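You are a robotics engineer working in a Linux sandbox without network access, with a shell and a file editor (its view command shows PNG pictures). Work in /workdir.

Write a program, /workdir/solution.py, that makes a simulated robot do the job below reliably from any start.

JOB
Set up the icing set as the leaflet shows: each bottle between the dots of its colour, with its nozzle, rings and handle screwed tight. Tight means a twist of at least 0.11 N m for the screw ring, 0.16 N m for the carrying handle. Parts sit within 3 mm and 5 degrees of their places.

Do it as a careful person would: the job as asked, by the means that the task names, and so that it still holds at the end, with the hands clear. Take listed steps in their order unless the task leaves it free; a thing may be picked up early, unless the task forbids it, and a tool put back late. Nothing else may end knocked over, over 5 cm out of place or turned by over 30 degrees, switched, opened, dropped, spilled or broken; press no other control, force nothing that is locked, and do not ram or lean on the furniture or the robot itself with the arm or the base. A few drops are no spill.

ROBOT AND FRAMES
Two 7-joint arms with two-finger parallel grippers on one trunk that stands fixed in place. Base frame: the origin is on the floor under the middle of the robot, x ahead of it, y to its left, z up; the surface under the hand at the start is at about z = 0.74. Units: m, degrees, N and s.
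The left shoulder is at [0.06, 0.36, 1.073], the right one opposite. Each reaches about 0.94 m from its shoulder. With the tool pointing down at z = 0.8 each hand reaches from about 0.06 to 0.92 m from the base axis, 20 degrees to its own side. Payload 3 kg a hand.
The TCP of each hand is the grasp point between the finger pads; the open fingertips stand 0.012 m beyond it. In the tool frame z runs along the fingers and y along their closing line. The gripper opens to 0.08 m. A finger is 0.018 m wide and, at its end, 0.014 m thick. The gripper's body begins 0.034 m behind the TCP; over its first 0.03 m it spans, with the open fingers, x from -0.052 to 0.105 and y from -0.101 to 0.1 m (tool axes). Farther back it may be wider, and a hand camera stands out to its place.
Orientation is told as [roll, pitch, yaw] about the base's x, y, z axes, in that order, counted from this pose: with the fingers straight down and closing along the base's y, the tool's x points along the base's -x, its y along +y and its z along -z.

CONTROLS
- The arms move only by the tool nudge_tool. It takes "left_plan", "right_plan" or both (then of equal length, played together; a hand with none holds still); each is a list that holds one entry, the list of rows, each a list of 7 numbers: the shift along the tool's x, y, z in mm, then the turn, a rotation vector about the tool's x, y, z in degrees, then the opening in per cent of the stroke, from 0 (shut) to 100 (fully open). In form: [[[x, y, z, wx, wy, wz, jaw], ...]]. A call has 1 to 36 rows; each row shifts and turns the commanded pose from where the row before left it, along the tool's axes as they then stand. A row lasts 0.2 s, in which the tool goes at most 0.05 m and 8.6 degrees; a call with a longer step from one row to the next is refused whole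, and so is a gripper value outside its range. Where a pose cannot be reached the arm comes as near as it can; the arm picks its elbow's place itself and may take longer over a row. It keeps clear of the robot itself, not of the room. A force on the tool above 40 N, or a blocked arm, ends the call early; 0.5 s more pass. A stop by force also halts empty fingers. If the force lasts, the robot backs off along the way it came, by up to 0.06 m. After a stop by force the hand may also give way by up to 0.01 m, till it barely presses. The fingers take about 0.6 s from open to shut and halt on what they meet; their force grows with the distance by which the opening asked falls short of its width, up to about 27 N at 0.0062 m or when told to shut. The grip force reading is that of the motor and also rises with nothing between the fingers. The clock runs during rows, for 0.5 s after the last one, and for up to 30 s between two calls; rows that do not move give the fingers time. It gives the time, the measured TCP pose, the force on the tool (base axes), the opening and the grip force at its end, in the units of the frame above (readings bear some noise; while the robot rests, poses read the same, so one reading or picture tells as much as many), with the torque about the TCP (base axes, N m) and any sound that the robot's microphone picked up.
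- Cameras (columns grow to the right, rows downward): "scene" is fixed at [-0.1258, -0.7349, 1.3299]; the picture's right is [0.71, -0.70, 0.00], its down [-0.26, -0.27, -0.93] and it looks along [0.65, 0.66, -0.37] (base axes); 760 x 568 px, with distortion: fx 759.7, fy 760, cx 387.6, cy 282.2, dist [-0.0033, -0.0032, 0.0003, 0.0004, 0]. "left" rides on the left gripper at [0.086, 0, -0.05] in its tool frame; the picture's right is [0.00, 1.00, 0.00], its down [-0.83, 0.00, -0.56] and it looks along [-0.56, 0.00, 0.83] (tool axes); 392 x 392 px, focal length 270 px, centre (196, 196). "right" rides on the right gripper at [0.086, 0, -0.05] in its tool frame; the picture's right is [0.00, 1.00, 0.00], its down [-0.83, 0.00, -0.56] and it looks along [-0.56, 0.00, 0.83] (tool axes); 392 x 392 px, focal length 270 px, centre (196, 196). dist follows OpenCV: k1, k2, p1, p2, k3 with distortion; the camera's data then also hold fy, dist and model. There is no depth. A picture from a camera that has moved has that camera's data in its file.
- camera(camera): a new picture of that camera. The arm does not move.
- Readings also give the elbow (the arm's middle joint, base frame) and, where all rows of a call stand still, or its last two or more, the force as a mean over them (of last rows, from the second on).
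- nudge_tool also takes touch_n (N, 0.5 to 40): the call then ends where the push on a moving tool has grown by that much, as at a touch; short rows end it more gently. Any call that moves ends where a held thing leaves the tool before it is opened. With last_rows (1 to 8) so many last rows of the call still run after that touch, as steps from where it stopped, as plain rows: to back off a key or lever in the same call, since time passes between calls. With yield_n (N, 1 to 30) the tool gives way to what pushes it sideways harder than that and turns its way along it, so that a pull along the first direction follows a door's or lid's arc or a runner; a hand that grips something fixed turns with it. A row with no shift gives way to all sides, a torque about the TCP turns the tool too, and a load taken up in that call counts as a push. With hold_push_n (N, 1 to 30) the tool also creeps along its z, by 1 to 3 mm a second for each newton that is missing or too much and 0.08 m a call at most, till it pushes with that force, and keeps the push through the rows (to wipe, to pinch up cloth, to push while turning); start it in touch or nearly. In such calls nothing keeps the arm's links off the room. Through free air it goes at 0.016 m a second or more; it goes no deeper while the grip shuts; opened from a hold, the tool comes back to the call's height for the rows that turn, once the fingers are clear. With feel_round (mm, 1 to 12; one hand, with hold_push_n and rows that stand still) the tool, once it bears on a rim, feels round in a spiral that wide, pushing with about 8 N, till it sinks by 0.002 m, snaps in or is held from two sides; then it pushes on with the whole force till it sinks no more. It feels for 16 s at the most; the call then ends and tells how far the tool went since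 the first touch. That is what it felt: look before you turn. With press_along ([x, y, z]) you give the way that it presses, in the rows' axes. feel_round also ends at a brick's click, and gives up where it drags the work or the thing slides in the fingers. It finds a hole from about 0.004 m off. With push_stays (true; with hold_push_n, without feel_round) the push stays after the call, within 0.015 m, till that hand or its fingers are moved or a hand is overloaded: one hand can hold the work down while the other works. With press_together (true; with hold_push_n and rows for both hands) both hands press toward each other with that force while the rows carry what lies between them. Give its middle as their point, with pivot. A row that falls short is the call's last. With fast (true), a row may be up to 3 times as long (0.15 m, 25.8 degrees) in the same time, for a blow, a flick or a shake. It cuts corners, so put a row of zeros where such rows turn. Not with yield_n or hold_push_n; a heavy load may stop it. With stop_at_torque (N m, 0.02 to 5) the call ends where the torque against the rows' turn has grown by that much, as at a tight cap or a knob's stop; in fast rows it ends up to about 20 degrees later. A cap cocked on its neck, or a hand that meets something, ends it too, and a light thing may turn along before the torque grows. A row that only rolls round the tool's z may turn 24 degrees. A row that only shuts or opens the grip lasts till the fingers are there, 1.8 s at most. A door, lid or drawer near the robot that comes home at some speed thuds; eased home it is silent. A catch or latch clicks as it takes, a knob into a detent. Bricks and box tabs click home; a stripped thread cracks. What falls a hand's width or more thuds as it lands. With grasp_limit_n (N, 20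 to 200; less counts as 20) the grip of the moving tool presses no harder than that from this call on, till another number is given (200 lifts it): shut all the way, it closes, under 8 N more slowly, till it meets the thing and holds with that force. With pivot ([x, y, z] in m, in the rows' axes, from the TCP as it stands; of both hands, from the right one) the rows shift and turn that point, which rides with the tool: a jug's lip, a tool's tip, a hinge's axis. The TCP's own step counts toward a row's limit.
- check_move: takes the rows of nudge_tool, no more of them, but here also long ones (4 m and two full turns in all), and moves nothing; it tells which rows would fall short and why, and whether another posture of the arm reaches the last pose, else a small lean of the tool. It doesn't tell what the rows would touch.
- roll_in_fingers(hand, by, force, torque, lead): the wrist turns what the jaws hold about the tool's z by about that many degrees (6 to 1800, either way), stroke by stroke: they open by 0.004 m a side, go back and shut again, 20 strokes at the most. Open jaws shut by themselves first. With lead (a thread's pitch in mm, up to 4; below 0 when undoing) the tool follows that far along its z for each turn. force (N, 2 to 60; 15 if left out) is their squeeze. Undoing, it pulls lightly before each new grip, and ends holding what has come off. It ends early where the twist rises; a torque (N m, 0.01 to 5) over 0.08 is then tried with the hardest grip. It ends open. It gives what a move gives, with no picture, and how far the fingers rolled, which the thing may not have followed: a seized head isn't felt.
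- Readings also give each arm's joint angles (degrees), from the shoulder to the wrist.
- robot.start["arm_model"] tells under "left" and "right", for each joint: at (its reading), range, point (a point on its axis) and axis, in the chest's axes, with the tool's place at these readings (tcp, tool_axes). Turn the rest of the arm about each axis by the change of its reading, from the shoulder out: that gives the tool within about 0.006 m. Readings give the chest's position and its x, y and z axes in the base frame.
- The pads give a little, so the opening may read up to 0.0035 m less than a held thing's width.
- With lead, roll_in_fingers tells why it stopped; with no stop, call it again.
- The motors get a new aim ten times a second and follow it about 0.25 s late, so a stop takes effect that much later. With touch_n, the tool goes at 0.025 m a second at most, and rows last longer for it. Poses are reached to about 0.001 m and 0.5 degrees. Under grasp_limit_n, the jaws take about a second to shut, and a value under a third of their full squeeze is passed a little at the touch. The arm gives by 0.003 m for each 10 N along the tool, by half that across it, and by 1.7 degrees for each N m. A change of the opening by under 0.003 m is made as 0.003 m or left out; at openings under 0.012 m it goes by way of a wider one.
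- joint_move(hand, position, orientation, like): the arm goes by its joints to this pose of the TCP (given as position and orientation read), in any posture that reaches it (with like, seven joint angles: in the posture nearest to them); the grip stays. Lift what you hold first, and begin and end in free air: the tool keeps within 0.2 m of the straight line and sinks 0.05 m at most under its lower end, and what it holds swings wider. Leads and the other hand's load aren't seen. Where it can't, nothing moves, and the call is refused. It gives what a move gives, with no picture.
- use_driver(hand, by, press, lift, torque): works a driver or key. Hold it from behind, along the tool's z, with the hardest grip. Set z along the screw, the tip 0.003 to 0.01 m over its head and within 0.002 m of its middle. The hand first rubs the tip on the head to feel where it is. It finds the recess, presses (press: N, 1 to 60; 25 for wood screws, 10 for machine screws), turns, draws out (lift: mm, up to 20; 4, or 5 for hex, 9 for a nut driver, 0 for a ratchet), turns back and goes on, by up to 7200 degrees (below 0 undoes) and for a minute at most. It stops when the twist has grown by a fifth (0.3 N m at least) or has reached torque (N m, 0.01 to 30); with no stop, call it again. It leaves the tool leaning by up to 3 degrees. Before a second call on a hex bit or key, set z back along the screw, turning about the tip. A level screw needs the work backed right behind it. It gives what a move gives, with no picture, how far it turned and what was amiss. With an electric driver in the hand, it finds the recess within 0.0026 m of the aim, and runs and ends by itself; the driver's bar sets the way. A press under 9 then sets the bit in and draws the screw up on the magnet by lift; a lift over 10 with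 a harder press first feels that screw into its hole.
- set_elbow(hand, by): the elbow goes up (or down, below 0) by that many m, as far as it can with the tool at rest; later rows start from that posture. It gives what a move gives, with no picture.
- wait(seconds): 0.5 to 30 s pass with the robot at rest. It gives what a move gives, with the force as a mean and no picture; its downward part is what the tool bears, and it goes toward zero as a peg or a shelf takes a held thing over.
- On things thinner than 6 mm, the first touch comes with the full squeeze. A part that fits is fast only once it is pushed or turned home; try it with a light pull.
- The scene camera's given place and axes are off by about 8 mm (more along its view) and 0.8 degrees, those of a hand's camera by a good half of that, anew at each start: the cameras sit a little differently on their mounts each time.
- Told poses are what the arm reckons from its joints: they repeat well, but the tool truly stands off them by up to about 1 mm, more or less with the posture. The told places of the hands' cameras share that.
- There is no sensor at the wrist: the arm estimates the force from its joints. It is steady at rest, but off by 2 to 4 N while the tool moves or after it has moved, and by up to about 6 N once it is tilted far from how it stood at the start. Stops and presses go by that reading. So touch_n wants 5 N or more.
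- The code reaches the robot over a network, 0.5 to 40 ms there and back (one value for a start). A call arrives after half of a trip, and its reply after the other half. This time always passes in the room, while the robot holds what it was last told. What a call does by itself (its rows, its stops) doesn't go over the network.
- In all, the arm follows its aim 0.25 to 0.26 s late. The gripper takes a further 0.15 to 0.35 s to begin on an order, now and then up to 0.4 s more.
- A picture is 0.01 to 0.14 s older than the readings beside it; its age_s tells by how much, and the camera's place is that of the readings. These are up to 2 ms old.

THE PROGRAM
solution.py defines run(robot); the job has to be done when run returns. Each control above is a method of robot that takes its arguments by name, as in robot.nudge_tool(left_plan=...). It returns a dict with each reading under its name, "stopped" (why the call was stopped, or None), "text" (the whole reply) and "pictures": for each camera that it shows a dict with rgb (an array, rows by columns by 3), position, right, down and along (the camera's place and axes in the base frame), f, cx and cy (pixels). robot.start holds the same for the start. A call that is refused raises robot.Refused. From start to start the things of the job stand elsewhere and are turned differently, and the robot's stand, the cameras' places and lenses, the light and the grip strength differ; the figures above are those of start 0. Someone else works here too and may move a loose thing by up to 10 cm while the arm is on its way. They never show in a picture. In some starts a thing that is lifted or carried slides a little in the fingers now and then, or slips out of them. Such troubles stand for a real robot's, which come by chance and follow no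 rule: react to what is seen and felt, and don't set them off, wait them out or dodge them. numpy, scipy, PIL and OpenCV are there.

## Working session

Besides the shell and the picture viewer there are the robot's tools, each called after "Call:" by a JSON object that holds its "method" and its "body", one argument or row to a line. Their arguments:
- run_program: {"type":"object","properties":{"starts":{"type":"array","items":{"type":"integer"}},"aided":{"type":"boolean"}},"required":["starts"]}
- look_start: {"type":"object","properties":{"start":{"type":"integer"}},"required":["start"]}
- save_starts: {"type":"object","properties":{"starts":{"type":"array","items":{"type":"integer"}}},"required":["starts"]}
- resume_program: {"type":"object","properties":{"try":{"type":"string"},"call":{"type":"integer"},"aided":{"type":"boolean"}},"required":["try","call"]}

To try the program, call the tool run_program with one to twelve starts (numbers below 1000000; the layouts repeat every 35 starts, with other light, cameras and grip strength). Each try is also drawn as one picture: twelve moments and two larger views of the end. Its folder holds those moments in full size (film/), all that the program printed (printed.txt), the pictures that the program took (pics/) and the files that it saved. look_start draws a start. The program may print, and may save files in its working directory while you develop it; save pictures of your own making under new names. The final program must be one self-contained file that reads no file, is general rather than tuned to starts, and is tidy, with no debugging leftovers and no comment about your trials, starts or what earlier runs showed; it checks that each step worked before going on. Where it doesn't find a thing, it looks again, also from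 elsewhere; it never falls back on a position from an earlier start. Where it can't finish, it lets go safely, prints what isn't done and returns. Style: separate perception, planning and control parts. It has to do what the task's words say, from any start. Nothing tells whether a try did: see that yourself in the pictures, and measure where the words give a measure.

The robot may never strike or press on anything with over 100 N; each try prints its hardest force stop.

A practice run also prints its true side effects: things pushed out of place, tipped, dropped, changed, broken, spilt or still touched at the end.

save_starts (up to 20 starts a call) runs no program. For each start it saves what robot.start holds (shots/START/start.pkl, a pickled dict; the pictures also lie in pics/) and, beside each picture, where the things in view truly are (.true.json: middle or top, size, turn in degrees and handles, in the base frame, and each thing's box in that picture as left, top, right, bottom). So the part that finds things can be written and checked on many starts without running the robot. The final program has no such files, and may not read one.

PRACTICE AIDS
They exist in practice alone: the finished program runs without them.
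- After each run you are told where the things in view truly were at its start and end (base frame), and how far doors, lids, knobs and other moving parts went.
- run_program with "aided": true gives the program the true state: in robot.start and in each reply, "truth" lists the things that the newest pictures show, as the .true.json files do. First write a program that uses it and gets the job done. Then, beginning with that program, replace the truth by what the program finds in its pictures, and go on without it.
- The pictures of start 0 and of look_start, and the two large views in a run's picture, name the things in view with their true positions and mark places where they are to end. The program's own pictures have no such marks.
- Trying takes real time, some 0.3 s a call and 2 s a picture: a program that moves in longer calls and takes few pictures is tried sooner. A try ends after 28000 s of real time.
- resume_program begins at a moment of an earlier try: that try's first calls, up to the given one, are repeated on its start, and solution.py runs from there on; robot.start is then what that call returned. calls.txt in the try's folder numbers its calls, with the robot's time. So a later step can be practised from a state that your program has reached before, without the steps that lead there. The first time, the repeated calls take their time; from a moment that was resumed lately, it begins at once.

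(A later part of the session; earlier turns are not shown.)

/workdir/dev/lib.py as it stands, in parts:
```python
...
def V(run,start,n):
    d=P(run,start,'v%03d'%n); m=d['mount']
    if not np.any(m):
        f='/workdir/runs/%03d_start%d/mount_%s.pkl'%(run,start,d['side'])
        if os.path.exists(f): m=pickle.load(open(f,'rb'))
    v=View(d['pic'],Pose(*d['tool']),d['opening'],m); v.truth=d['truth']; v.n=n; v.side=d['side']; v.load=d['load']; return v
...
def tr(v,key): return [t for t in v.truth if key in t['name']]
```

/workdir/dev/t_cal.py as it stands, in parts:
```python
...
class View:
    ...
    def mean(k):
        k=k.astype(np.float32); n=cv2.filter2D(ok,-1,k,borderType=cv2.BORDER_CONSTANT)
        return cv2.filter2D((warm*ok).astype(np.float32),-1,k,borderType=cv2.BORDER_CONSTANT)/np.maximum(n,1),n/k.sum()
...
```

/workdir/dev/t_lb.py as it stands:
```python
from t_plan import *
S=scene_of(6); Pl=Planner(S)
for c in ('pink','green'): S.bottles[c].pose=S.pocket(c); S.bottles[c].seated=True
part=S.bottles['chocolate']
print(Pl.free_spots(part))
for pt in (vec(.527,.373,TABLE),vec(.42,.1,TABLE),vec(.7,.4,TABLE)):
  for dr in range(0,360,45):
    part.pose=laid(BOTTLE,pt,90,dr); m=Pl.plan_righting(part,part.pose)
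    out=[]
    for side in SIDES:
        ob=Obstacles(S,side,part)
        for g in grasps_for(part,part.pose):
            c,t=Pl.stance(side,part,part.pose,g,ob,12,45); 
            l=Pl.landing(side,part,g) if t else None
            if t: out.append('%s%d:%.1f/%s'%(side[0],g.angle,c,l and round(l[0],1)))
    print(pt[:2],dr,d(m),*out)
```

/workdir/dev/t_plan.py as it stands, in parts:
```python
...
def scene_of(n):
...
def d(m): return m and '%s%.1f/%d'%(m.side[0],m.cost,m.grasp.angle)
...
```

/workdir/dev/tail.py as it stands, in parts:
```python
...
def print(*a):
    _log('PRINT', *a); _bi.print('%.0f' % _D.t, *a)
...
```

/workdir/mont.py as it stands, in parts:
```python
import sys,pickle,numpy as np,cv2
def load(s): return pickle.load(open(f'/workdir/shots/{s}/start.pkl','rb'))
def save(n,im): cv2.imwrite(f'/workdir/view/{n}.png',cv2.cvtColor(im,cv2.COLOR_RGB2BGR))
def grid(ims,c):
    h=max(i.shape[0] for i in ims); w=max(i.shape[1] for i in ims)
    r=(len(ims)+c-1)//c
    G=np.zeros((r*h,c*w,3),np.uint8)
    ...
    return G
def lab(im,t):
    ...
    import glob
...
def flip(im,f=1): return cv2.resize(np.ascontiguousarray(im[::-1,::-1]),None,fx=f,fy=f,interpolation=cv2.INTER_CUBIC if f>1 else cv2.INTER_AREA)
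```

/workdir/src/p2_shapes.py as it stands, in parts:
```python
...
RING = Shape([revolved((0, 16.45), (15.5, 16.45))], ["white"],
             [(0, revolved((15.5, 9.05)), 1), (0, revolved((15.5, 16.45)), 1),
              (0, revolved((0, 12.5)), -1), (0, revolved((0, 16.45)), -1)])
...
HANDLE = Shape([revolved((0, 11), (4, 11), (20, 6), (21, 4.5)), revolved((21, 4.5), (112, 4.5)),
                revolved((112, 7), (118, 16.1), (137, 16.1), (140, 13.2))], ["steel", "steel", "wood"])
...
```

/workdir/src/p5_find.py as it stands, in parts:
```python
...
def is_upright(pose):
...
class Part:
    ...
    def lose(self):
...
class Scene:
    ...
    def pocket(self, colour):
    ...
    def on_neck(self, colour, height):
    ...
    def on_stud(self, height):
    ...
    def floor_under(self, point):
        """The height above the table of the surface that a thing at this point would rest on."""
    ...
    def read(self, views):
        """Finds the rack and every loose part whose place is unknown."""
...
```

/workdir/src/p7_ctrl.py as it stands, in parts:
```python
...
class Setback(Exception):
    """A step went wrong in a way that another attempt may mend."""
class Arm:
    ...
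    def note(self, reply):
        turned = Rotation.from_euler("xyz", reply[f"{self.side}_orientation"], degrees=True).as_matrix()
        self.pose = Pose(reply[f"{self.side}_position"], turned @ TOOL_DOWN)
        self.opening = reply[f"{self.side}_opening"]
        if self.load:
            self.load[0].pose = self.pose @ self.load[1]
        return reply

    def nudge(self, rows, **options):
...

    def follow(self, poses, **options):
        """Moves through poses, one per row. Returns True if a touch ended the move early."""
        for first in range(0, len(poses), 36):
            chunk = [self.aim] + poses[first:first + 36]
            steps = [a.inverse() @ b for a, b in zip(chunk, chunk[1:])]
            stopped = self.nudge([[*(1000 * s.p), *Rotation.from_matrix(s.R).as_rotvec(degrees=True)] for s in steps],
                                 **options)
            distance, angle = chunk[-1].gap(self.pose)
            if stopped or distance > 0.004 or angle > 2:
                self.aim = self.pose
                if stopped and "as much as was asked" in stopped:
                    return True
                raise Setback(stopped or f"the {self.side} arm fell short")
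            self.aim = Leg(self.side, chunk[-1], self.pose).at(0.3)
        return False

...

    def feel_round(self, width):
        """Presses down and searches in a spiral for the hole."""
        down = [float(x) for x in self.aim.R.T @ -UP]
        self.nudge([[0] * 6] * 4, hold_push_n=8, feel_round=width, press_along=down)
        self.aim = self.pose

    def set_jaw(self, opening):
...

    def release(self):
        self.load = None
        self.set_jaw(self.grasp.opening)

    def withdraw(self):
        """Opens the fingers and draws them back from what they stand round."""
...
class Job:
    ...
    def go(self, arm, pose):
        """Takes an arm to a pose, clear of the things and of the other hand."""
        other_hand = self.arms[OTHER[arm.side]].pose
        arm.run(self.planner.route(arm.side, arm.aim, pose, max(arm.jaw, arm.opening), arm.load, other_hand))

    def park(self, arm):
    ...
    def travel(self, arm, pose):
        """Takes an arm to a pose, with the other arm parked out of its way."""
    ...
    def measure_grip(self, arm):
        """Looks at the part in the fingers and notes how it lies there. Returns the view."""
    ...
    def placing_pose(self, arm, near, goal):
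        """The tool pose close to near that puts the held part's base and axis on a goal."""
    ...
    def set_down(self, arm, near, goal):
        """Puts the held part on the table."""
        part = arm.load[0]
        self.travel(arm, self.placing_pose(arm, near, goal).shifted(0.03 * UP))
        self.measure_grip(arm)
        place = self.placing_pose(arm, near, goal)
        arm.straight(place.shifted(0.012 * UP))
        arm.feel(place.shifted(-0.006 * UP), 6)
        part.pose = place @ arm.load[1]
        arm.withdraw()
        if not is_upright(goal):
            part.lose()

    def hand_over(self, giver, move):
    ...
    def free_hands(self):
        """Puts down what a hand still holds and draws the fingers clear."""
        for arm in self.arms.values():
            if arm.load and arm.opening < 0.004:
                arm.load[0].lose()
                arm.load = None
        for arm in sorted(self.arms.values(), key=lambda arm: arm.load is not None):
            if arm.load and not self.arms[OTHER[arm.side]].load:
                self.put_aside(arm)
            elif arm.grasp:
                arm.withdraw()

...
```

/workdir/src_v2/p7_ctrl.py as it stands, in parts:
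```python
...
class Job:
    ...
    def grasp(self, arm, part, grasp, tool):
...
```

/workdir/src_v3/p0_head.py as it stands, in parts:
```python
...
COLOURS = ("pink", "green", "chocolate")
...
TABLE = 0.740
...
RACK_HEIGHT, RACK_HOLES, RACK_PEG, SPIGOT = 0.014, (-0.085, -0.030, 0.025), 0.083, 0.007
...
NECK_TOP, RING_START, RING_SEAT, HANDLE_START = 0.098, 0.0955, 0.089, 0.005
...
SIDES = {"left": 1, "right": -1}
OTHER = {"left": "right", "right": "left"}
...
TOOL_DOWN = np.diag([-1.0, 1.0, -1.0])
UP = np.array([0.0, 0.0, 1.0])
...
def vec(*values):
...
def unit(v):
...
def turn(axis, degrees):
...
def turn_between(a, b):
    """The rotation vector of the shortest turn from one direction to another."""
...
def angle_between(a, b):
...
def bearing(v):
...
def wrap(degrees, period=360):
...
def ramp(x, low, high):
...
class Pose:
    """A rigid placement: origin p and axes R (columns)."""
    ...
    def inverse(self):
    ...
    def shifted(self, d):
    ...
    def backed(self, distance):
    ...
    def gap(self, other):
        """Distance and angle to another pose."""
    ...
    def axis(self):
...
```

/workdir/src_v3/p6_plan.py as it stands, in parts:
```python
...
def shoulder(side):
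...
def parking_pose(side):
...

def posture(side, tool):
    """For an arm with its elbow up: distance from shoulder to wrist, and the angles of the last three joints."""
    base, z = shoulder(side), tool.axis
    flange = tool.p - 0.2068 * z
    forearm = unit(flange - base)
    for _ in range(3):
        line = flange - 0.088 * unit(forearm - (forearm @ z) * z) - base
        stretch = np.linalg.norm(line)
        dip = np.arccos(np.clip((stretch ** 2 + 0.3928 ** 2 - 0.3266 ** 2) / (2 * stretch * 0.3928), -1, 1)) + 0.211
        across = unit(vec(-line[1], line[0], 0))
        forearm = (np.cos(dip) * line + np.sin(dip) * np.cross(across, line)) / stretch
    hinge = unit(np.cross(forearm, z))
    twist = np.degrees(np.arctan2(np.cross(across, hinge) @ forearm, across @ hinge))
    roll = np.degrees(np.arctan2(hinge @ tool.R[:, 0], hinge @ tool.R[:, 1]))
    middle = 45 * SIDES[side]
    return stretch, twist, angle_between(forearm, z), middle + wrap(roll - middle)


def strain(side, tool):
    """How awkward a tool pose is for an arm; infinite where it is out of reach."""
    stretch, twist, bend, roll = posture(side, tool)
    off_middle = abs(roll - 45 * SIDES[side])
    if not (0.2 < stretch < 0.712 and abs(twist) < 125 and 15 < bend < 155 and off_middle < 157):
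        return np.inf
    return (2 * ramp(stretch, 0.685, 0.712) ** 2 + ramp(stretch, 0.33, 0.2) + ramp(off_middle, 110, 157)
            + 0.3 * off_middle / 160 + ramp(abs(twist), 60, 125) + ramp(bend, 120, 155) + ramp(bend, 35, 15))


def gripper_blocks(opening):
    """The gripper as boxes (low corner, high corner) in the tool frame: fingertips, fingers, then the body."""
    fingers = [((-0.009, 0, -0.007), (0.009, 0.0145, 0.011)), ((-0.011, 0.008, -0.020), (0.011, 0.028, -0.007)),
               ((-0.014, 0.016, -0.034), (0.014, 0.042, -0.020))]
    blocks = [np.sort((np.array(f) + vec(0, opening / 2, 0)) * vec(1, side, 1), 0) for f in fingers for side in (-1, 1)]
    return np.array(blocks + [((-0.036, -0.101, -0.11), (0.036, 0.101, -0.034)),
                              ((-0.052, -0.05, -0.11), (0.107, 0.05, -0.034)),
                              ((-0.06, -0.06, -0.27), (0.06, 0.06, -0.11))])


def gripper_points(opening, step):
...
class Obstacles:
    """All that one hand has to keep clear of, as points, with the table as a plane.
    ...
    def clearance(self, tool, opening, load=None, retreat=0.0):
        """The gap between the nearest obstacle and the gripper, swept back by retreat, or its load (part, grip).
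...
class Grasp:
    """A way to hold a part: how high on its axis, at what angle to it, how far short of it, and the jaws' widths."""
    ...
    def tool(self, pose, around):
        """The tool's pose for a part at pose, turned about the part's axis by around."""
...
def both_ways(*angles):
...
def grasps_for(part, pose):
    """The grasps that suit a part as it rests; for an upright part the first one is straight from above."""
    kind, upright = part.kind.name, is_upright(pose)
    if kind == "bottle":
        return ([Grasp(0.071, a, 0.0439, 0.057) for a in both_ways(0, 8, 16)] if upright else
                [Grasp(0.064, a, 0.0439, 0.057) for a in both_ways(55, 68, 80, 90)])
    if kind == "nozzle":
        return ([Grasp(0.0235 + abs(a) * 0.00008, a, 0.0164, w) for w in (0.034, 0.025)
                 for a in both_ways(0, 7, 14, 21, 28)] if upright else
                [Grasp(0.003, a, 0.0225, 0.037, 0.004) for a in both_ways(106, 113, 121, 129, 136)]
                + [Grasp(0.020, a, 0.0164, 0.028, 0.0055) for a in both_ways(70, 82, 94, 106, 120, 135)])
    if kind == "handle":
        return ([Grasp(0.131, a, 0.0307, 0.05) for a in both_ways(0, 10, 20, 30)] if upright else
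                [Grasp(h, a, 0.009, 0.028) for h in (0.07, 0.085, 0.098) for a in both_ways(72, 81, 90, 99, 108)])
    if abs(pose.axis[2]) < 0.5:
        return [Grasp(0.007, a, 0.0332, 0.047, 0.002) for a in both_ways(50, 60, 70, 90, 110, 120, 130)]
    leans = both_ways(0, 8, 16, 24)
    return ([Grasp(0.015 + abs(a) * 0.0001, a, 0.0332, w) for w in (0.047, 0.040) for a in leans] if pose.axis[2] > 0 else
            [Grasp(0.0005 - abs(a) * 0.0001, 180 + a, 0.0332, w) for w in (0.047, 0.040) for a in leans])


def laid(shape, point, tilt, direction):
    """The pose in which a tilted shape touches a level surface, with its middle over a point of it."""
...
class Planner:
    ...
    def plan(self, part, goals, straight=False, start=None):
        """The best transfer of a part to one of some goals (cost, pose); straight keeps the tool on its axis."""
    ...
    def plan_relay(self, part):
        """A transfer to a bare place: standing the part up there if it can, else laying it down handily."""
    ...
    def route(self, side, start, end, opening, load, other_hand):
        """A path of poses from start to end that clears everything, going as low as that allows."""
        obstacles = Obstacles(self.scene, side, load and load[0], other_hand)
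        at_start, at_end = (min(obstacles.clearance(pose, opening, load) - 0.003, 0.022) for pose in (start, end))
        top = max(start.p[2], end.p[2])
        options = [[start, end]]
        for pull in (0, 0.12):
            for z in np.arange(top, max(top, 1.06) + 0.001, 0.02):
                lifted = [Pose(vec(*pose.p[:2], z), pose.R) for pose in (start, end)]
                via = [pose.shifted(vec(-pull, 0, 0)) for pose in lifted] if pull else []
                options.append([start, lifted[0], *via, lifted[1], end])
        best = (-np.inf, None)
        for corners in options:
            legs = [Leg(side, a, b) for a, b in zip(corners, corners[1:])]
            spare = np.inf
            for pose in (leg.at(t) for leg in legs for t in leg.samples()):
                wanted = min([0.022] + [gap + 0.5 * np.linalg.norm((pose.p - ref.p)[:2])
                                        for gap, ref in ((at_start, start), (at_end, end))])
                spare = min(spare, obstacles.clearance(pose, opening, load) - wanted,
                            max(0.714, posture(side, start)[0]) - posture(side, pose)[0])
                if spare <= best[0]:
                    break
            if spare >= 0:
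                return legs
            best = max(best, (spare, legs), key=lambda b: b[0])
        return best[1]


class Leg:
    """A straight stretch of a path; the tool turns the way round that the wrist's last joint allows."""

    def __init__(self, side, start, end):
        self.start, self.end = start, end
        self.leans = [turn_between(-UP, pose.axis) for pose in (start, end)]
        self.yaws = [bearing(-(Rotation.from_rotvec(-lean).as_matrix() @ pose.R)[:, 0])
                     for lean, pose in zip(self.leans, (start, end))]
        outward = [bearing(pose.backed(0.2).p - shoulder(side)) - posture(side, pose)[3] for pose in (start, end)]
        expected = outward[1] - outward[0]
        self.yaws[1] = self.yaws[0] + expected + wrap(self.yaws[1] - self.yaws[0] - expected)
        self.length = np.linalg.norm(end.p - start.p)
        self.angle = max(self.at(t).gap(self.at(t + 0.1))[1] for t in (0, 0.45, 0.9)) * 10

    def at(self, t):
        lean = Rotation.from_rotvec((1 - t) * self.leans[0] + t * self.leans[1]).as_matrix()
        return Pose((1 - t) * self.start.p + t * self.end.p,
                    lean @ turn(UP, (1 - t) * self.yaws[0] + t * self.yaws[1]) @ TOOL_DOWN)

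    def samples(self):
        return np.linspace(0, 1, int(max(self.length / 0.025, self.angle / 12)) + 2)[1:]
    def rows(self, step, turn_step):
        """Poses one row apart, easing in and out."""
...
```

```bash
cd /workdir; cat > dev/ed.py <<'E'
def sub(f,a,b,n=1):
    f='/workdir/'+f; s=open(f).read(); assert s.count(a)>=1,(f,a); assert n==0 or s.count(a)==n,(f,a,s.count(a)); open(f,'w').write(s.replace(a,b))
def between(f,a,b,new):
    f='/workdir/'+f; s=open(f).read(); assert s.count(a)==1,(f,a,s.count(a)); i=s.index(a); j=s.index(b,i+1); open(f,'w').write(s[:i]+new+s[j:])
E
cd dev; python - <<'E'
from ed import *
between('src/p6_plan.py','def posture(','def gripper_blocks','''def posture(side, tool):
    """For an arm with its elbow up: distance from shoulder to wrist, and the angles of the last three joints.

    A tool that lies nearly in the arm's own plane may bend backward, past the line of the forearm.
    """
    base, z = shoulder(side), tool.axis
    flange = tool.p - 0.2068 * z
    hinge = unit(np.cross(UP, flange - base))
    for _ in range(3):
        line = flange - 0.088 * unit(np.cross(z, hinge)) - base
        stretch = np.linalg.norm(line)
        dip = np.arccos(np.clip((stretch ** 2 + 0.3928 ** 2 - 0.3266 ** 2) / (2 * stretch * 0.3928), -1, 1)) + 0.211
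        across = unit(np.cross(UP, line))
        forearm = (np.cos(dip) * line + np.sin(dip) * np.cross(across, line)) / stretch
        hinge = np.cross(forearm, z)
        bend, twist = np.degrees([np.arctan2(hinge @ across, forearm @ z), np.arcsin(across @ z)])
        if -90 < bend < 15 and abs(twist) < 10:
            hinge = across
        else:
            hinge, bend = unit(hinge), angle_between(forearm, z)
            twist = np.degrees(np.arctan2(np.cross(across, hinge) @ forearm, across @ hinge))
    roll = np.degrees(np.arctan2(hinge @ tool.R[:, 0], hinge @ tool.R[:, 1]))
    middle = 45 * SIDES[side]
    return stretch, twist, bend, middle + wrap(roll - middle)


def strain(side, tool):
    """How awkward a tool pose is for an arm; infinite where it is out of reach."""
    stretch, twist, bend, roll = posture(side, tool)
    twist, off_middle = abs(twist), abs(roll - 45 * SIDES[side])
    if not (0.2 < stretch < 0.712 and twist < 125 and (-22 if twist < 10 else 15) < bend < 155 and off_middle < 157):
        return np.inf
    return (2 * ramp(stretch, 0.685, 0.712) ** 2 + ramp(stretch, 0.33, 0.2) + ramp(off_middle, 110, 157)
            + 0.3 * off_middle / 160 + ramp(twist, 60, 125) + ramp(bend, 120, 155)
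            + ramp(bend, 35, 15) * (0.3 + ramp(twist, 2, 12)) + ramp(bend, 0, -22))


''')
sub('src/p6_plan.py','''        return ([Grasp(0.131, a, 0.0307, 0.05) for a in both_ways(0, 10, 20, 30)] if upright else
                [Grasp(h, a, 0.009, 0.028) for h in (0.07, 0.085, 0.098) for a in both_ways(72, 81, 90, 99, 108)])''',
'''        return ([Grasp(0.131, a, 0.0307, 0.05) for a in both_ways(0, 10, 20, 30)] if upright else
                [Grasp(h, a, 0.009, 0.026, 0.003) for h in (0.08, 0.097) for a in both_ways(63, 72, 81, 90, 99, 108)]
                + [Grasp(0.127, a, 0.0307, 0.046, 0.001) for a in both_ways(54, 63, 72, 81, 90, 99, 108)])''')
sub('src/p6_plan.py','''[Grasp(0.064, a, 0.0439, 0.057) for a in both_ways(55, 68, 80, 90)]''','''[Grasp(0.066, a, 0.0439, 0.057) for a in both_ways(55, 68, 80, 90)]''')
sub('src/p6_plan.py','legs = [Leg(side, a, b) for','legs = [Leg(a, b, side) for')
between('src/p6_plan.py','class Leg:','        self.length','''class Leg:
    """A straight stretch of a path. Given an arm's side, the tool turns the way round that its wrist allows."""

    def __init__(self, start, end, side=None):
        self.start, self.end = start, end
        self.leans = [turn_between(-UP, pose.axis) for pose in (start, end)]
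        self.yaws = [bearing(-(Rotation.from_rotvec(-lean).as_matrix() @ pose.R)[:, 0])
                     for lean, pose in zip(self.leans, (start, end))]
        outward = [bearing(pose.backed(0.2).p - shoulder(side)) - posture(side, pose)[3] if side else 0
                   for pose in (start, end)]
        expected = outward[1] - outward[0]
        self.yaws[1] = self.yaws[0] + expected + wrap(self.yaws[1] - self.yaws[0] - expected)
''')
between('src/p7_ctrl.py','    def follow(','    def feel_round','''    def play(self, poses, **options):
        """Sends one row for each pose. Returns why the call was stopped, or None."""
        steps = [a.inverse() @ b for a, b in zip([self.aim] + poses, poses)]
        stopped = self.nudge([[*(1000 * s.p), *Rotation.from_matrix(s.R).as_rotvec(degrees=True)] for s in steps],
                             **options)
        self.aim = self.pose if stopped else poses[-1]
        return stopped

    def lags(self):
        distance, angle = self.aim.gap(self.pose)
        return distance > 0.004 or angle > 2

    def follow(self, poses, **options):
        """Moves through poses, one per row. Returns True if a touch ended the move early."""
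        for first in range(0, len(poses), 36):
            stopped = self.play(poses[first:first + 36], **options)
            if self.lags():
                stopped = self.play([self.aim] * 2)
            if self.lags() and self.aim.gap(self.pose)[0] < 0.012 and self.aim.gap(self.pose)[1] < 6:
                goal, self.aim = self.aim, self.pose
                stopped = self.play([goal] * 2, **options)
            if stopped and "as much as was asked" in stopped:
                return True
            if stopped or self.lags():
                self.aim = self.pose
                raise Setback(stopped or f"the {self.side} arm fell short")
            self.aim = Leg(self.aim, self.pose).at(0.3)
        return False

    def run(self, legs):
        step, turn_step = (0.028, 6.5) if self.load else (0.04, 7.5)
        self.follow([pose for leg in legs for pose in leg.rows(step, turn_step)])

    def straight(self, pose):
        self.run([Leg(self.aim, pose)])

    def feel(self, pose, force):
        """Goes slowly straight to a pose. Returns True if it met something on the way."""
        leg = Leg(self.aim, pose)
        return self.follow([leg.at(t) for t in np.linspace(0, 1, int(leg.length / 0.003) + 2)[1:]], touch_n=force)

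    def unwind(self):
        """Turns the wrist away from the end of its range."""
        off_middle = self.wrist - 45 * SIDES[self.side]
        if abs(off_middle) > 125:
            self.straight(self.aim @ Pose(0 * UP, turn(UP, -np.sign(off_middle) * 50)))

    def unfold(self):
        """Brings an arm whose wrist has flipped over back into its usual posture, at its parking place."""
        if abs(wrap(self.wrist - posture(self.side, self.pose)[3])) > 80:
            self.straight(self.aim.shifted(max(1.0 - self.aim.p[2], 0) * UP))
            self.note(self.robot.joint_move(hand=self.side, position=parking_pose(self.side).p.tolist(),
                                            orientation=[0, 0, 0], like=[0, -45, 0, 155, 0, 70, 0]))
            self.aim = self.pose

''')
sub('src/p7_ctrl.py','''        self.opening = reply[f"{self.side}_opening"]
''','''        self.opening = reply[f"{self.side}_opening"]
        self.wrist = -SIDES[self.side] * reply[f"{self.side}_joint angles"][6]
''')
sub('src/p7_ctrl.py','''        other_hand = self.arms[OTHER[arm.side]].pose
        arm.run(''','''        other_hand = self.arms[OTHER[arm.side]].pose
        arm.unfold()
        arm.run(''')
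sub('src/p7_ctrl.py','''        arm.withdraw()
        if not run_down:
            raise''','''        arm.withdraw()
        arm.unwind()
        if not run_down:
            raise''')
sub('src/p7_ctrl.py','''        self.travel(arm, self.placing_pose(arm, near, goal).shifted(0.03 * UP))
        self.measure_grip(arm)
        place = self.placing_pose(arm, near, goal)
        arm.straight(place.shifted(0.012 * UP))
        arm.feel(place.shifted(-0.006 * UP), 6)
''','''        self.travel(arm, self.placing_pose(arm, near, goal).shifted(0.04 * UP))
        self.measure_grip(arm)
        place = self.placing_pose(arm, near, goal)
        arm.straight(place.shifted(0.035 * UP))
        arm.feel(place.shifted(-0.008 * UP), 6)
''')
sub('src/p7_ctrl.py','''        for arm in self.arms.values():
            if arm.load and arm.opening < 0.004:
                arm.load[0].lose()
                arm.load = None
''','''        for arm in self.arms.values():
            if arm.load:
                arm.check_hold()
''')
sub('src/p7_ctrl.py','''    def release(self):
''','''    def check_hold(self):
        """Shuts the fingers again, and gives the part up for lost if they meet nothing."""
        self.set_jaw(0.0)
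        if self.opening < 0.004:
            self.load[0].lose()
            self.load = None

    def release(self):
''')
E
python - <<'E'
from lib import *
t=Pose(vec(.55,-.2,.9),TOOL_DOWN)
for s in SIDES: print(s,posture(s,t)[3],posture(s,t@Pose(0*UP,turn(UP,20)))[3])
E
python t_lb.py; cat t_j.py
```

```text
left -48.81407483429035 -28.814074834290352
right 18.083445383048655 38.083445383048684
[(np.float64(0.4619928999301563), array([0.4 , 0.12, 0.74])), (np.float64(0.5909314681077658), array([0.4 , 0.2 , 0.74])), (np.float64(0.7299315036357857), array([0.44, 0.26, 0.74]))]
[0.527 0.373] 0 l2.7/80 l-55:1.0/None l68:1.8/1.4 l-68:0.7/None l-80:0.5/None l80:1.2/1.6 l-90:0.4/None l90:1.1/4.4
[0.527 0.373] 45 l2.6/80 l-55:1.0/None l68:1.3/1.4 l-68:0.8/None l-80:0.9/None l80:1.0/1.6 l-90:0.5/None l90:0.5/4.4
[0.527 0.373] 90 l2.9/68 l-55:1.1/None l68:1.5/1.4 l-68:1.2/None l-80:1.5/None l80:1.5/1.6 l-90:1.0/None l90:0.4/4.4
[0.527 0.373] 135 l3.0/80 l-55:2.3/None l68:3.1/1.4 l-68:2.7/None l80:1.4/1.6 l90:0.3/4.4
[0.527 0.373] 180 l2.4/80 l-80:1.6/None l80:0.9/1.6 l-90:1.1/None l90:0.4/4.4
[0.527 0.373] 225 l3.3/80 l-55:2.3/None l-68:2.8/None l-80:1.6/None l80:1.8/1.6 l-90:0.5/None l90:0.5/4.4 r-55:2.5/None r68:3.0/2.0 r-68:3.0/None
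[0.527 0.373] 270 l3.8/80 l-55:0.9/None l-68:1.1/None l-80:1.5/None l80:2.3/1.6 l-90:0.4/None l90:1.1/4.4
[0.527 0.373] 315 None l-55:0.9/None l-68:0.7/None l-80:0.9/None l-90:0.3/None
[0.42 0.1 ] 0 r4.9/90 l-68:0.8/None l-80:1.0/None l-90:0.4/None l90:0.5/4.4 r-68:0.8/None r-80:0.5/None r-90:0.3/None r90:0.3/4.6
[0.42 0.1 ] 45 l4.8/90 l-68:2.8/None l-80:1.5/None l80:4.3/1.6 l-90:0.8/None l90:0.4/4.4 r-68:2.5/None r-80:0.4/None r80:3.8/2.1 r-90:0.2/None r90:0.7/4.6
[0.42 0.1 ] 90 l3.0/80 l-55:2.0/None l68:2.9/1.4 l-68:2.5/None l80:1.4/1.6 l90:0.3/4.4 r-55:0.9/None r-68:0.7/None r-80:0.3/None r-90:0.1/None
[0.42 0.1 ] 135 l2.5/80 l-80:1.9/None l80:1.0/1.6 l-90:1.3/None l90:0.4/4.4 r-55:0.9/None r-68:0.7/None r-80:0.6/None r-90:0.2/None r90:1.1/4.6
[0.42 0.1 ] 180 l3.0/80 l-80:1.5/None l80:1.4/1.6 l-90:0.5/None l90:0.5/4.4 r-55:1.8/None r-68:1.8/None r-80:1.5/None r80:1.9/2.1 r-90:0.3/None r90:0.3/4.6
[0.42 0.1 ] 225 r2.9/80 l-55:1.1/None l-68:1.4/None l-80:1.5/None l80:2.1/1.6 l-90:0.4/None l90:0.9/4.4 r68:1.9/2.0 r-68:2.1/None r-80:1.3/None r80:0.8/2.1 r-90:0.8/None r90:0.3/4.6
[0.42 0.1 ] 270 r3.2/80 l-55:0.9/None l-68:0.7/None l-80:1.1/None l-90:0.3/None r-55:2.7/None r80:1.1/2.1 r90:0.2/4.6
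[0.42 0.1 ] 315 l4.8/80 l-68:2.5/None l-80:0.5/None l80:3.3/1.6 l-90:0.4/None l90:1.3/4.4 r-68:2.7/None r-80:1.2/None r80:2.8/2.1 r-90:1.0/None r90:0.2/4.6
[0.7 0.4] 0 None l-68:2.6/None l-80:0.4/None l-90:0.1/None
[0.7 0.4] 45 None
[0.7 0.4] 90 None
[0.7 0.4] 135 l2.7/80 l-55:2.0/None l68:2.0/1.4 l-68:2.1/None l80:1.1/1.6 l90:0.2/4.4
[0.7 0.4] 180 l2.2/80 l68:1.5/1.4 l-68:2.0/None l-80:1.5/None l80:0.7/1.6 l-90:2.3/None l90:0.1/4.4
[0.7 0.4] 225 l2.9/80 l-55:2.2/None l68:3.2/1.4 l-68:1.9/None l-80:1.4/None l80:1.4/1.6 l90:0.2/4.4
[0.7 0.4] 270 None
[0.7 0.4] 315 None
from lib import *
import re
D=[]
for f in sorted(glob.glob('/workdir/runs/%s*/log.txt'%sys.argv[1])):
    for l in open(f):
        m=re.search(r'#\d+ (\w+) ([lr]) .*?(\[[^\]]*\]) (\[[^\]]*\]) F.* j([-0-9,]+)',l)
        if m:
            side='left' if m[2]=='l' else 'right'; j=np.array(list(map(float,m[5].split(','))))
            t=Pose(eval(m[3]),Rotation.from_euler('xyz',eval(m[4]),degrees=True).as_matrix()@R0); po=posture(side,t); sg=-SIDES[side]
            d=(j[4]*sg-po[1],j[5]-po[2],j[6]*sg-po[3]); D.append(d)
            if abs(d[2])>45 or j[6]<-200 or j[6]>115: print(f[14:28],l[:20].strip(),m[2],t.p.round(2),m[4],m[5],np.round(po,1))
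print(np.percentile(D,[0,1,10,50,90,99,100],axis=0).round())
```

```bash
cd /workdir/dev; cat >> t_plan.py <<'E'
E
cat > t_lh2.py <<'E'
from t_plan import *
def full(n):
    S=scene_of(n)
    if S.rack.pose is None:
        P=np.array([p.pose.p for p in S.nozzles.values() if p.pose is not None]); u=np.linalg.svd(P-P.mean(0))[2][0]; u[2]=0
        if u@(np.array(S.ht['centre'])-P.mean(0))<0: u=-u
        S.rack.pose=Pose(vec(*(P.mean(0)+.03*u)[:2],TABLE),turn(UP,bearing(u)))
    if S.handle.pose is None:
        t=S.ht; c=np.array(t['centre']); best=None
        for dy in (-90,90):
            R=turn(UP,t['yaw']+dy)@turn((0,1,0),t['tilt']); p=Pose(c-R@HANDLE.middle,R)
            pts=p@HANDLE.skin; gap=np.array([q[2]-TABLE-S.floor_under(q) for q in pts]); e=abs(gap.min())+.02*min(np.linalg.norm(p.p-S.rack.pose@vec(s*.083,0,.014)) for s in (-1,1))
            if best is None or e<best[0]: best=(e,p,gap.min())
        S.handle.pose=best[1]; S.gap=best[2]
    return S
def upto(S,stage):
    for c in COLOURS:
        if stage>0: S.bottles[c].pose=S.pocket(c); S.bottles[c].seated=True
        if stage>1: S.nozzles[c].pose=S.on_neck(c,NECK_TOP-SPIGOT); S.nozzles[c].seated=True
    for c,r in zip(COLOURS,S.rings):
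        if stage>2: r.pose=S.on_neck(c,RING_SEAT); r.seated=True
def chain(S,part,goal,straight):
    Pl=Planner(S); out=[]
    for k in range(4):
        m=Pl.plan(part,[(0,goal)],straight) if part.pose.axis[2]>.5 else None
        if m and (m.cost<3.3 or k): return True,out+[d(m)]
        r=Pl.plan_relay(part)
        if r is None: return bool(m),out+[d(m)]
        out.append(d(r)+'@%.0f'%(r.grasp.height*1e3)+('H' if r.onward else '')); part.pose=(r.onward or r).goal
        if not is_upright(part.pose) and part.kind.name=='ring': part.pose=laid(RING,vec(*part.pose.p[:2],TABLE),0 if part.pose.axis[2]>0 else 180,0)
    return False,out
if __name__=='__main__':
  for n in (0,3,4,8,9,13,18,20,25,26,27):
    S=full(n); t0=time.time()
    if S.leaflet is None or S.caddy is None: print(n,'missing'); continue
    upto(S,3); print(n,'gap %.1f'%(S.gap*1e3),round(bearing(S.handle.pose.axis)),*chain(S,S.handle,S.on_stud(0),True),'%.0fs'%(time.time()-t0),flush=True)
E
python t_lh2.py
```

```text
0 gap -0.6 98 True ['l1.7/90@97', 'l0.0/0'] 3s
3 gap 0.2 -175 True ['r1.1/81@80', 'l0.0/0'] 1s
4 gap 0.8 142 False [None] 9s
8 gap -0.5 118 True ['r3.7/-90@80', 'l1.7/90@80', 'l0.1/0'] 10s
9 gap -0.6 134 True ['r1.7/90@97', 'l0.0/0'] 1s
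13 gap -1.5 -51 True ['r1.8/90@127', 'l0.0/0'] 1s
18 gap -0.4 163 True ['r1.8/90@127', 'l0.1/0'] 1s
20 gap -1.5 -128 True ['r1.1/90@127', 'l0.0/0'] 1s
25 gap 13.0 -61 True ['r1.1/90@80', 'l0.0/0'] 1s
26 missing
27 gap -0.5 -69 False [None] 7s
```

```bash
cd /workdir/dev; cat > t_lh3.py <<'E'
from t_lh2 import *
for n in map(int,sys.argv[1:]):
    S=full(n); upto(S,3); part=S.handle; print(n,'foot',part.pose.p.round(3),'knob',part.middle.round(3),'rack',S.rack.pose.p,bearing(S.rack.pose.R[:,0]),'leaflet',S.leaflet.p,bearing(S.leaflet.R[:,0]))
    for side in ('right',):
        ob=Obstacles(S,side,part)
        for g in grasps_for(part,part.pose):
            rows=[]
            for a in range(0,360,10):
                t=g.tool(part.pose,a); lean=angle_between(t.axis,-UP)
                if lean<=45: rows.append((ob.clearance(t,g.opening,retreat=.1)*1e3,strain(side,t),strain(side,t.backed(.1)),lean,*posture(side,t)))
            ok=[r for r in rows if r[1]<9]; r=max(ok or rows,key=lambda r:r[0])
            print(g.height,g.angle,np.round(r,2))
E
python t_lh3.py 4 27; python - <<'E'
from lib import *
ims=[lab(flip(P(14,4,'v%03d'%n)['pic']['rgb'],1.3),n) for n in (7,8)]
ims.append(cv2.resize(np.array(Image.open('/workdir/shots/27/pics/000_right.png').convert('RGB'))[::-1,::-1],ims[0].shape[:2]))
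save('a',grid(ims,3))
E
```

```text
4 foot [ 0.832 -0.212  0.759] knob [ 0.731 -0.133  0.759] rack [ 0.77882393 -0.10092097  0.74      ] -94.15964229371265 leaflet [0.77963225 0.25005042 0.74      ] -3.0000000000000004
0.08 -63 [-1.990e+00  3.100e-01  8.000e-02  2.700e+01  6.200e-01 -4.602e+01
  3.145e+01 -8.587e+01]
0.08 63 [ -1.99   1.11   0.85  27.     0.62 -46.02  31.45  94.13]
0.08 72 [ 0.    0.65  0.68 26.66  0.59 -3.63  3.46 56.92]
0.08 -72 [   0.      0.12    0.14   26.66    0.68  -28.97   63.14 -108.27]
0.08 -81 [   0.      0.64     inf   21.86    0.7   -19.3    70.7  -115.1 ]
0.08 81 [ 0.    0.77  0.79 21.86  0.6   4.8  11.4  54.67]
0.08 -90 [  -1.      0.15    0.15    0.      0.66   -0.     46.87 -126.46]
0.08 90 [-1.    0.18  0.18  0.    0.66  0.   46.87 53.54]
0.08 99 [ 0.    0.13  0.13 21.86  0.63 34.29 36.37 22.41]
0.08 -99 [   0.      0.27    0.24   21.86    0.63   34.29   36.37 -157.59]
0.08 108 [ 0.    0.12  0.12 26.66  0.65 36.22 49.12 20.61]
0.08 -108 [   0.      0.31    0.29   26.66    0.65   36.22   49.12 -159.39]
0.097 -63 [-1.430e+00  3.200e-01  8.000e-02  2.700e+01  6.100e-01 -4.722e+01
  3.120e+01 -8.345e+01]
0.097 63 [ -1.43   1.18   0.9   27.     0.61 -47.22  31.2   96.55]
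0.097 72 [ 0.    0.71  0.74 26.66  0.58 -4.18  2.17 58.04]
0.097 -72 [   0.      0.12    0.12   26.66    0.67  -29.12   62.04 -106.52]
0.097 -81 [   0.      0.2     1.18   21.86    0.69  -19.33   68.73 -113.42]
0.097 81 [ 0.    0.73  0.75 21.86  0.59  4.36  9.84 55.77]
0.097 -90 [  -1.      0.15    0.15    0.      0.65    0.     45.08 -125.38]
0.097 90 [-1.    0.19  0.19  0.    0.65  0.   45.08 54.62]
0.097 99 [ 0.    0.16  0.13 21.86  0.62 35.63 34.55 21.94]
0.097 -99 [   0.      0.31    0.24   21.86    0.62   35.63   34.55 -158.06]
0.097 108 [ 0.    0.12  0.12 26.66  0.64 37.49 47.1  20.  ]
0.097 -108 [   0.      0.32    0.29   26.66    0.64   37.49   47.1  -160.  ]
0.127 -54 [ 0.000e+00  6.000e-02  6.000e-02  3.718e+01  6.200e-01 -5.686e+01
  4.441e+01 -7.669e+01]
0.127 54 [-26.73   1.09   1.05  37.18   0.62 -56.86  44.41 103.31]
0.127 -63 [ 0.000e+00  8.000e-02  8.000e-02  2.866e+01  6.200e-01 -4.316e+01
  4.367e+01 -8.846e+01]
0.127 63 [ -1.39   1.3    0.98  27.     0.6  -49.16  30.91 100.65]
0.127 72 [ 0.    1.24  1.62 20.51  0.58 -9.48 14.02 56.22]
0.127 -72 [ 0.0000e+00  1.0000e-01  1.1000e-01  2.0510e+01  6.3000e-01 -2.9380e+01
  4.5540e+01 -1.0008e+02]
0.127 -81 [   0.      0.12    0.12   13.42    0.64  -16.86   50.06 -110.31]
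0.127 81 [ 0.    0.65  0.67 21.86  0.57  3.56  7.27 57.82]
0.127 -90 [   1.58    0.53    0.16   10.      0.61   11.47   29.1  -133.49]
0.127 90 [ 1.58  0.54  0.17 10.    0.61 11.47 29.1  46.51]
0.127 99 [ 0.    0.35  0.13 21.86  0.61 38.2  31.48 21.11]
0.127 -99 [   0.      0.15    0.38   13.42    0.68    2.16   65.56 -124.21]
0.127 108 [ 0.    0.12  0.12 26.66  0.63 39.9  43.73 18.99]
0.127 -108 [   0.      0.53     inf   20.51    0.7     9.16   76.   -127.83]
27 foot [ 0.836 -0.13   0.765] knob [ 0.882 -0.249  0.758] rack [ 0.82672256 -0.13326445  0.74      ] -70.4155112418492 leaflet [0.8642193  0.23976039 0.74      ] -7.0
0.08 -63 [-21.14   0.45   0.13  41.68   0.7   55.52  46.16  29.95]
0.08 63 [ -26.86    0.51    0.21   41.68    0.7    55.52   46.16 -150.05]
0.08 72 [  -3.53    0.87    0.17   28.8     0.7    35.76   46.37 -129.7 ]
0.08 -72 [ 0.    0.89  0.17 28.8   0.7  35.76 46.37 50.3 ]
0.08 -81 [-3.61  0.29  0.19 23.27  0.69 26.4  37.43 57.9 ]
0.08 81 [  -3.61    0.25    0.15   23.27    0.69   26.4    37.43 -122.1 ]
0.08 -90 [-2.67  2.06  0.44 10.44  0.71  6.22 50.24 75.81]
0.08 90 [  -2.67    1.71    0.11   10.44    0.71    6.22   50.24 -104.19]
0.08 99 [-2.630e+00  1.170e+00  9.000e-02  1.161e+01  7.000e-01 -5.990e+00
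  4.673e+01 -9.461e+01]
0.08 -99 [-2.63  1.76  0.69 11.61  0.7  -5.99 46.73 85.39]
0.08 108 [-2.670e+00  1.020e+00  7.000e-02  1.792e+01  7.000e-01 -1.888e+01
  4.638e+01 -8.424e+01]
0.08 -108 [ -2.67   1.87   0.96  17.92   0.7  -18.88  46.38  95.76]
0.097 -63 [-22.03   0.78   0.13  41.68   0.7   54.24  47.86  30.6 ]
0.097 63 [ -27.75    0.84    0.21   41.68    0.7    54.24   47.86 -149.4 ]
0.097 72 [  -4.42    1.32    0.17   28.8     0.71   35.03   48.26 -129.73]
0.097 -72 [ 0.    1.34  0.17 28.8   0.71 35.03 48.26 50.27]
0.097 -81 [ 0.    0.47  0.19 23.27  0.7  26.16 38.89 57.2 ]
0.097 81 [   0.      0.43    0.15   23.27    0.7    26.16   38.89 -122.8 ]
0.097 -90 [-3.71  0.51  0.51 20.21  0.69 12.96 31.81 68.78]
0.097 90 [  -3.71    0.34    0.39   20.21    0.69   12.96   31.81 -111.22]
0.097 99 [-3.490e+00  1.520e+00  9.000e-02  1.161e+01  7.100e-01 -5.600e+00
  4.771e+01 -9.612e+01]
0.097 -99 [-3.49  2.07  0.66 11.61  0.71 -5.6  47.71 83.88]
0.097 108 [  0.     0.46   0.5   24.68   0.68 -24.3   28.92 -77.33]
0.097 -108 [  0.     1.47   1.6   24.68   0.68 -24.3   28.92 102.67]
0.127 -54 [ 6.31   inf   inf 39.    0.79 35.95 86.17 60.41]
0.127 54 [ -25.12     inf     inf   39.      0.79   35.95   86.17 -119.59]
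0.127 -63 [-25.09   1.86   0.13  41.68   0.71  51.59  51.46  32.59]
0.127 63 [ -30.81    1.9     0.2    41.68    0.71   51.59   51.46 -147.41]
0.127 72 [ -18.6     0.57    0.2    36.26    0.7    48.41   39.31 -145.85]
0.127 -72 [-18.6    0.53   0.14  36.26   0.7   48.41  39.31  34.15]
0.127 -81 [ 0.    1.17  0.18 23.27  0.7  25.44 42.05 56.4 ]
0.127 81 [   0.      1.12    0.15   23.27    0.7    25.44   42.05 -123.6 ]
0.127 -90 [ 0.    0.59  0.36 20.21  0.7  13.42 34.19 66.61]
0.127 90 [   0.      0.48    0.29   20.21    0.7    13.42   34.19 -113.39]
0.127 99 [  0.     0.29   0.27  20.77   0.69  -3.26  29.64 -98.48]
0.127 -99 [ 0.    0.78  0.77 20.77  0.69 -3.26 29.64 81.52]
0.127 108 [ 0.000e+00  2.030e+00  8.000e-02  1.792e+01  7.100e-01 -1.734e+01
  4.828e+01 -8.906e+01]
0.127 -108 [  0.     2.76   0.87  17.92   0.71 -17.34  48.28  90.94]Traceback (most recent call last):
  File "<stdin>", line 3, in <module>
NameError: name 'Image' is not defined. Did you mean: 'ndimage'?
```

View /workdir/view/a.png

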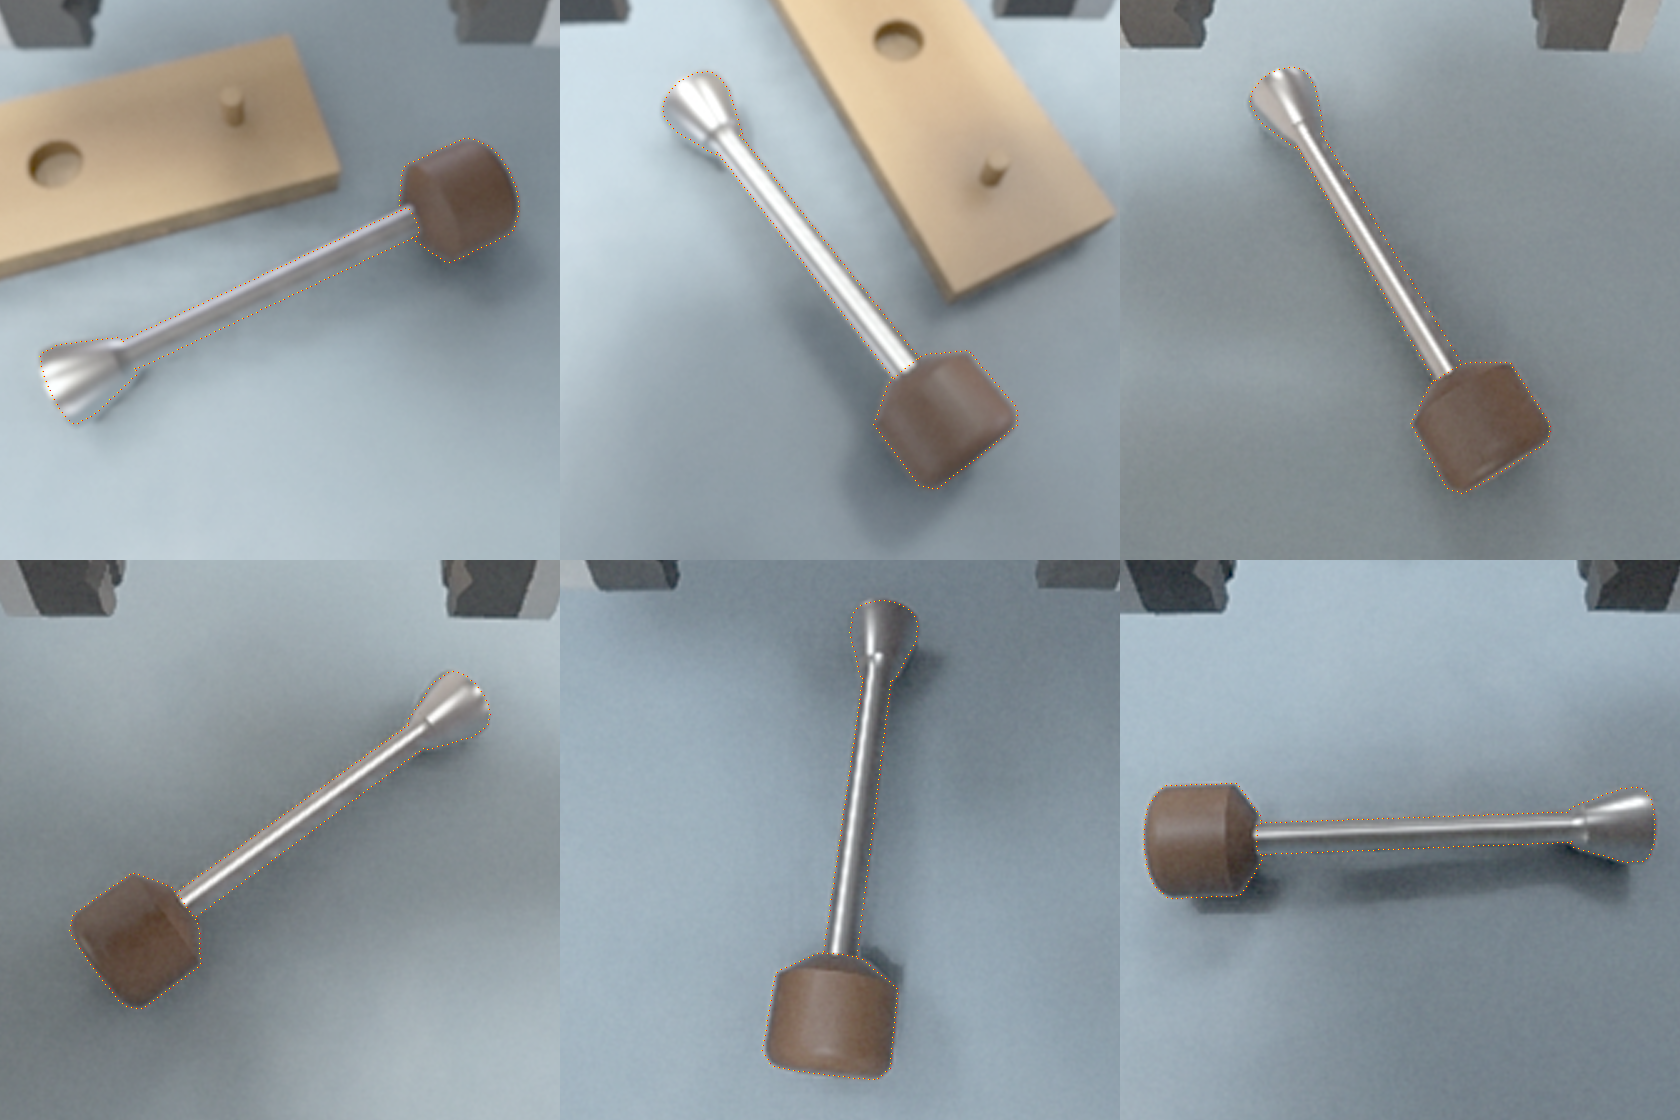

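```bash
cd /workdir/dev; python - <<'E'
from lib import *
ims=[lab(flip(P(14,4,'v%03d'%n)['pic']['rgb'],1.3),n) for n in (7,8)]
ims.append(cv2.resize(cv2.imread('/workdir/shots/27/pics/000_right.png')[::-1,::-1,::-1],ims[0].shape[:2]))
save('a',grid(ims,3))
import json
for t in json.load(open('/workdir/shots/27/pics/000_right.true.json'))['things']: print(t['name'],t['centre'],t['yaw'],t['tilt'])
print(tr(V(14,4,7),'rack'))
E
```

```text
marble caddy [0.699, 0.158, 0.764] -81.0 0
chocolate icing bottle [0.754, 0.421, 0.789] -123.0 0
silver star nozzle [0.835, -0.157, 0.767] -70.0 0
pink icing bottle [0.755, 0.326, 0.789] -79.0 0
gold round nozzle [0.798, -0.053, 0.767] -70.0 0
green icing bottle [0.534, 0.277, 0.789] -88.0 0
blue leaf nozzle [0.817, -0.105, 0.767] -70.0 0
screw ring [0.53, 0.03, 0.747] -115.0 0
screw ring [0.612, -0.102, 0.747] -109.0 0
screw ring [0.674, -0.044, 0.747] 139.0 0
carrying handle [0.861, -0.195, 0.761] -159.0 93
icing set leaflet [0.96, 0.228, 0.873] -97.0 0
[{'name': 'nozzle rack', 'centre': [0.779, -0.101, 0.753], 'size': [0.22, 0.056, 0.026], 'yaw': -94.0, 'tilt': 0, 'foot_top_z': [0.74, 0.766]}]
```

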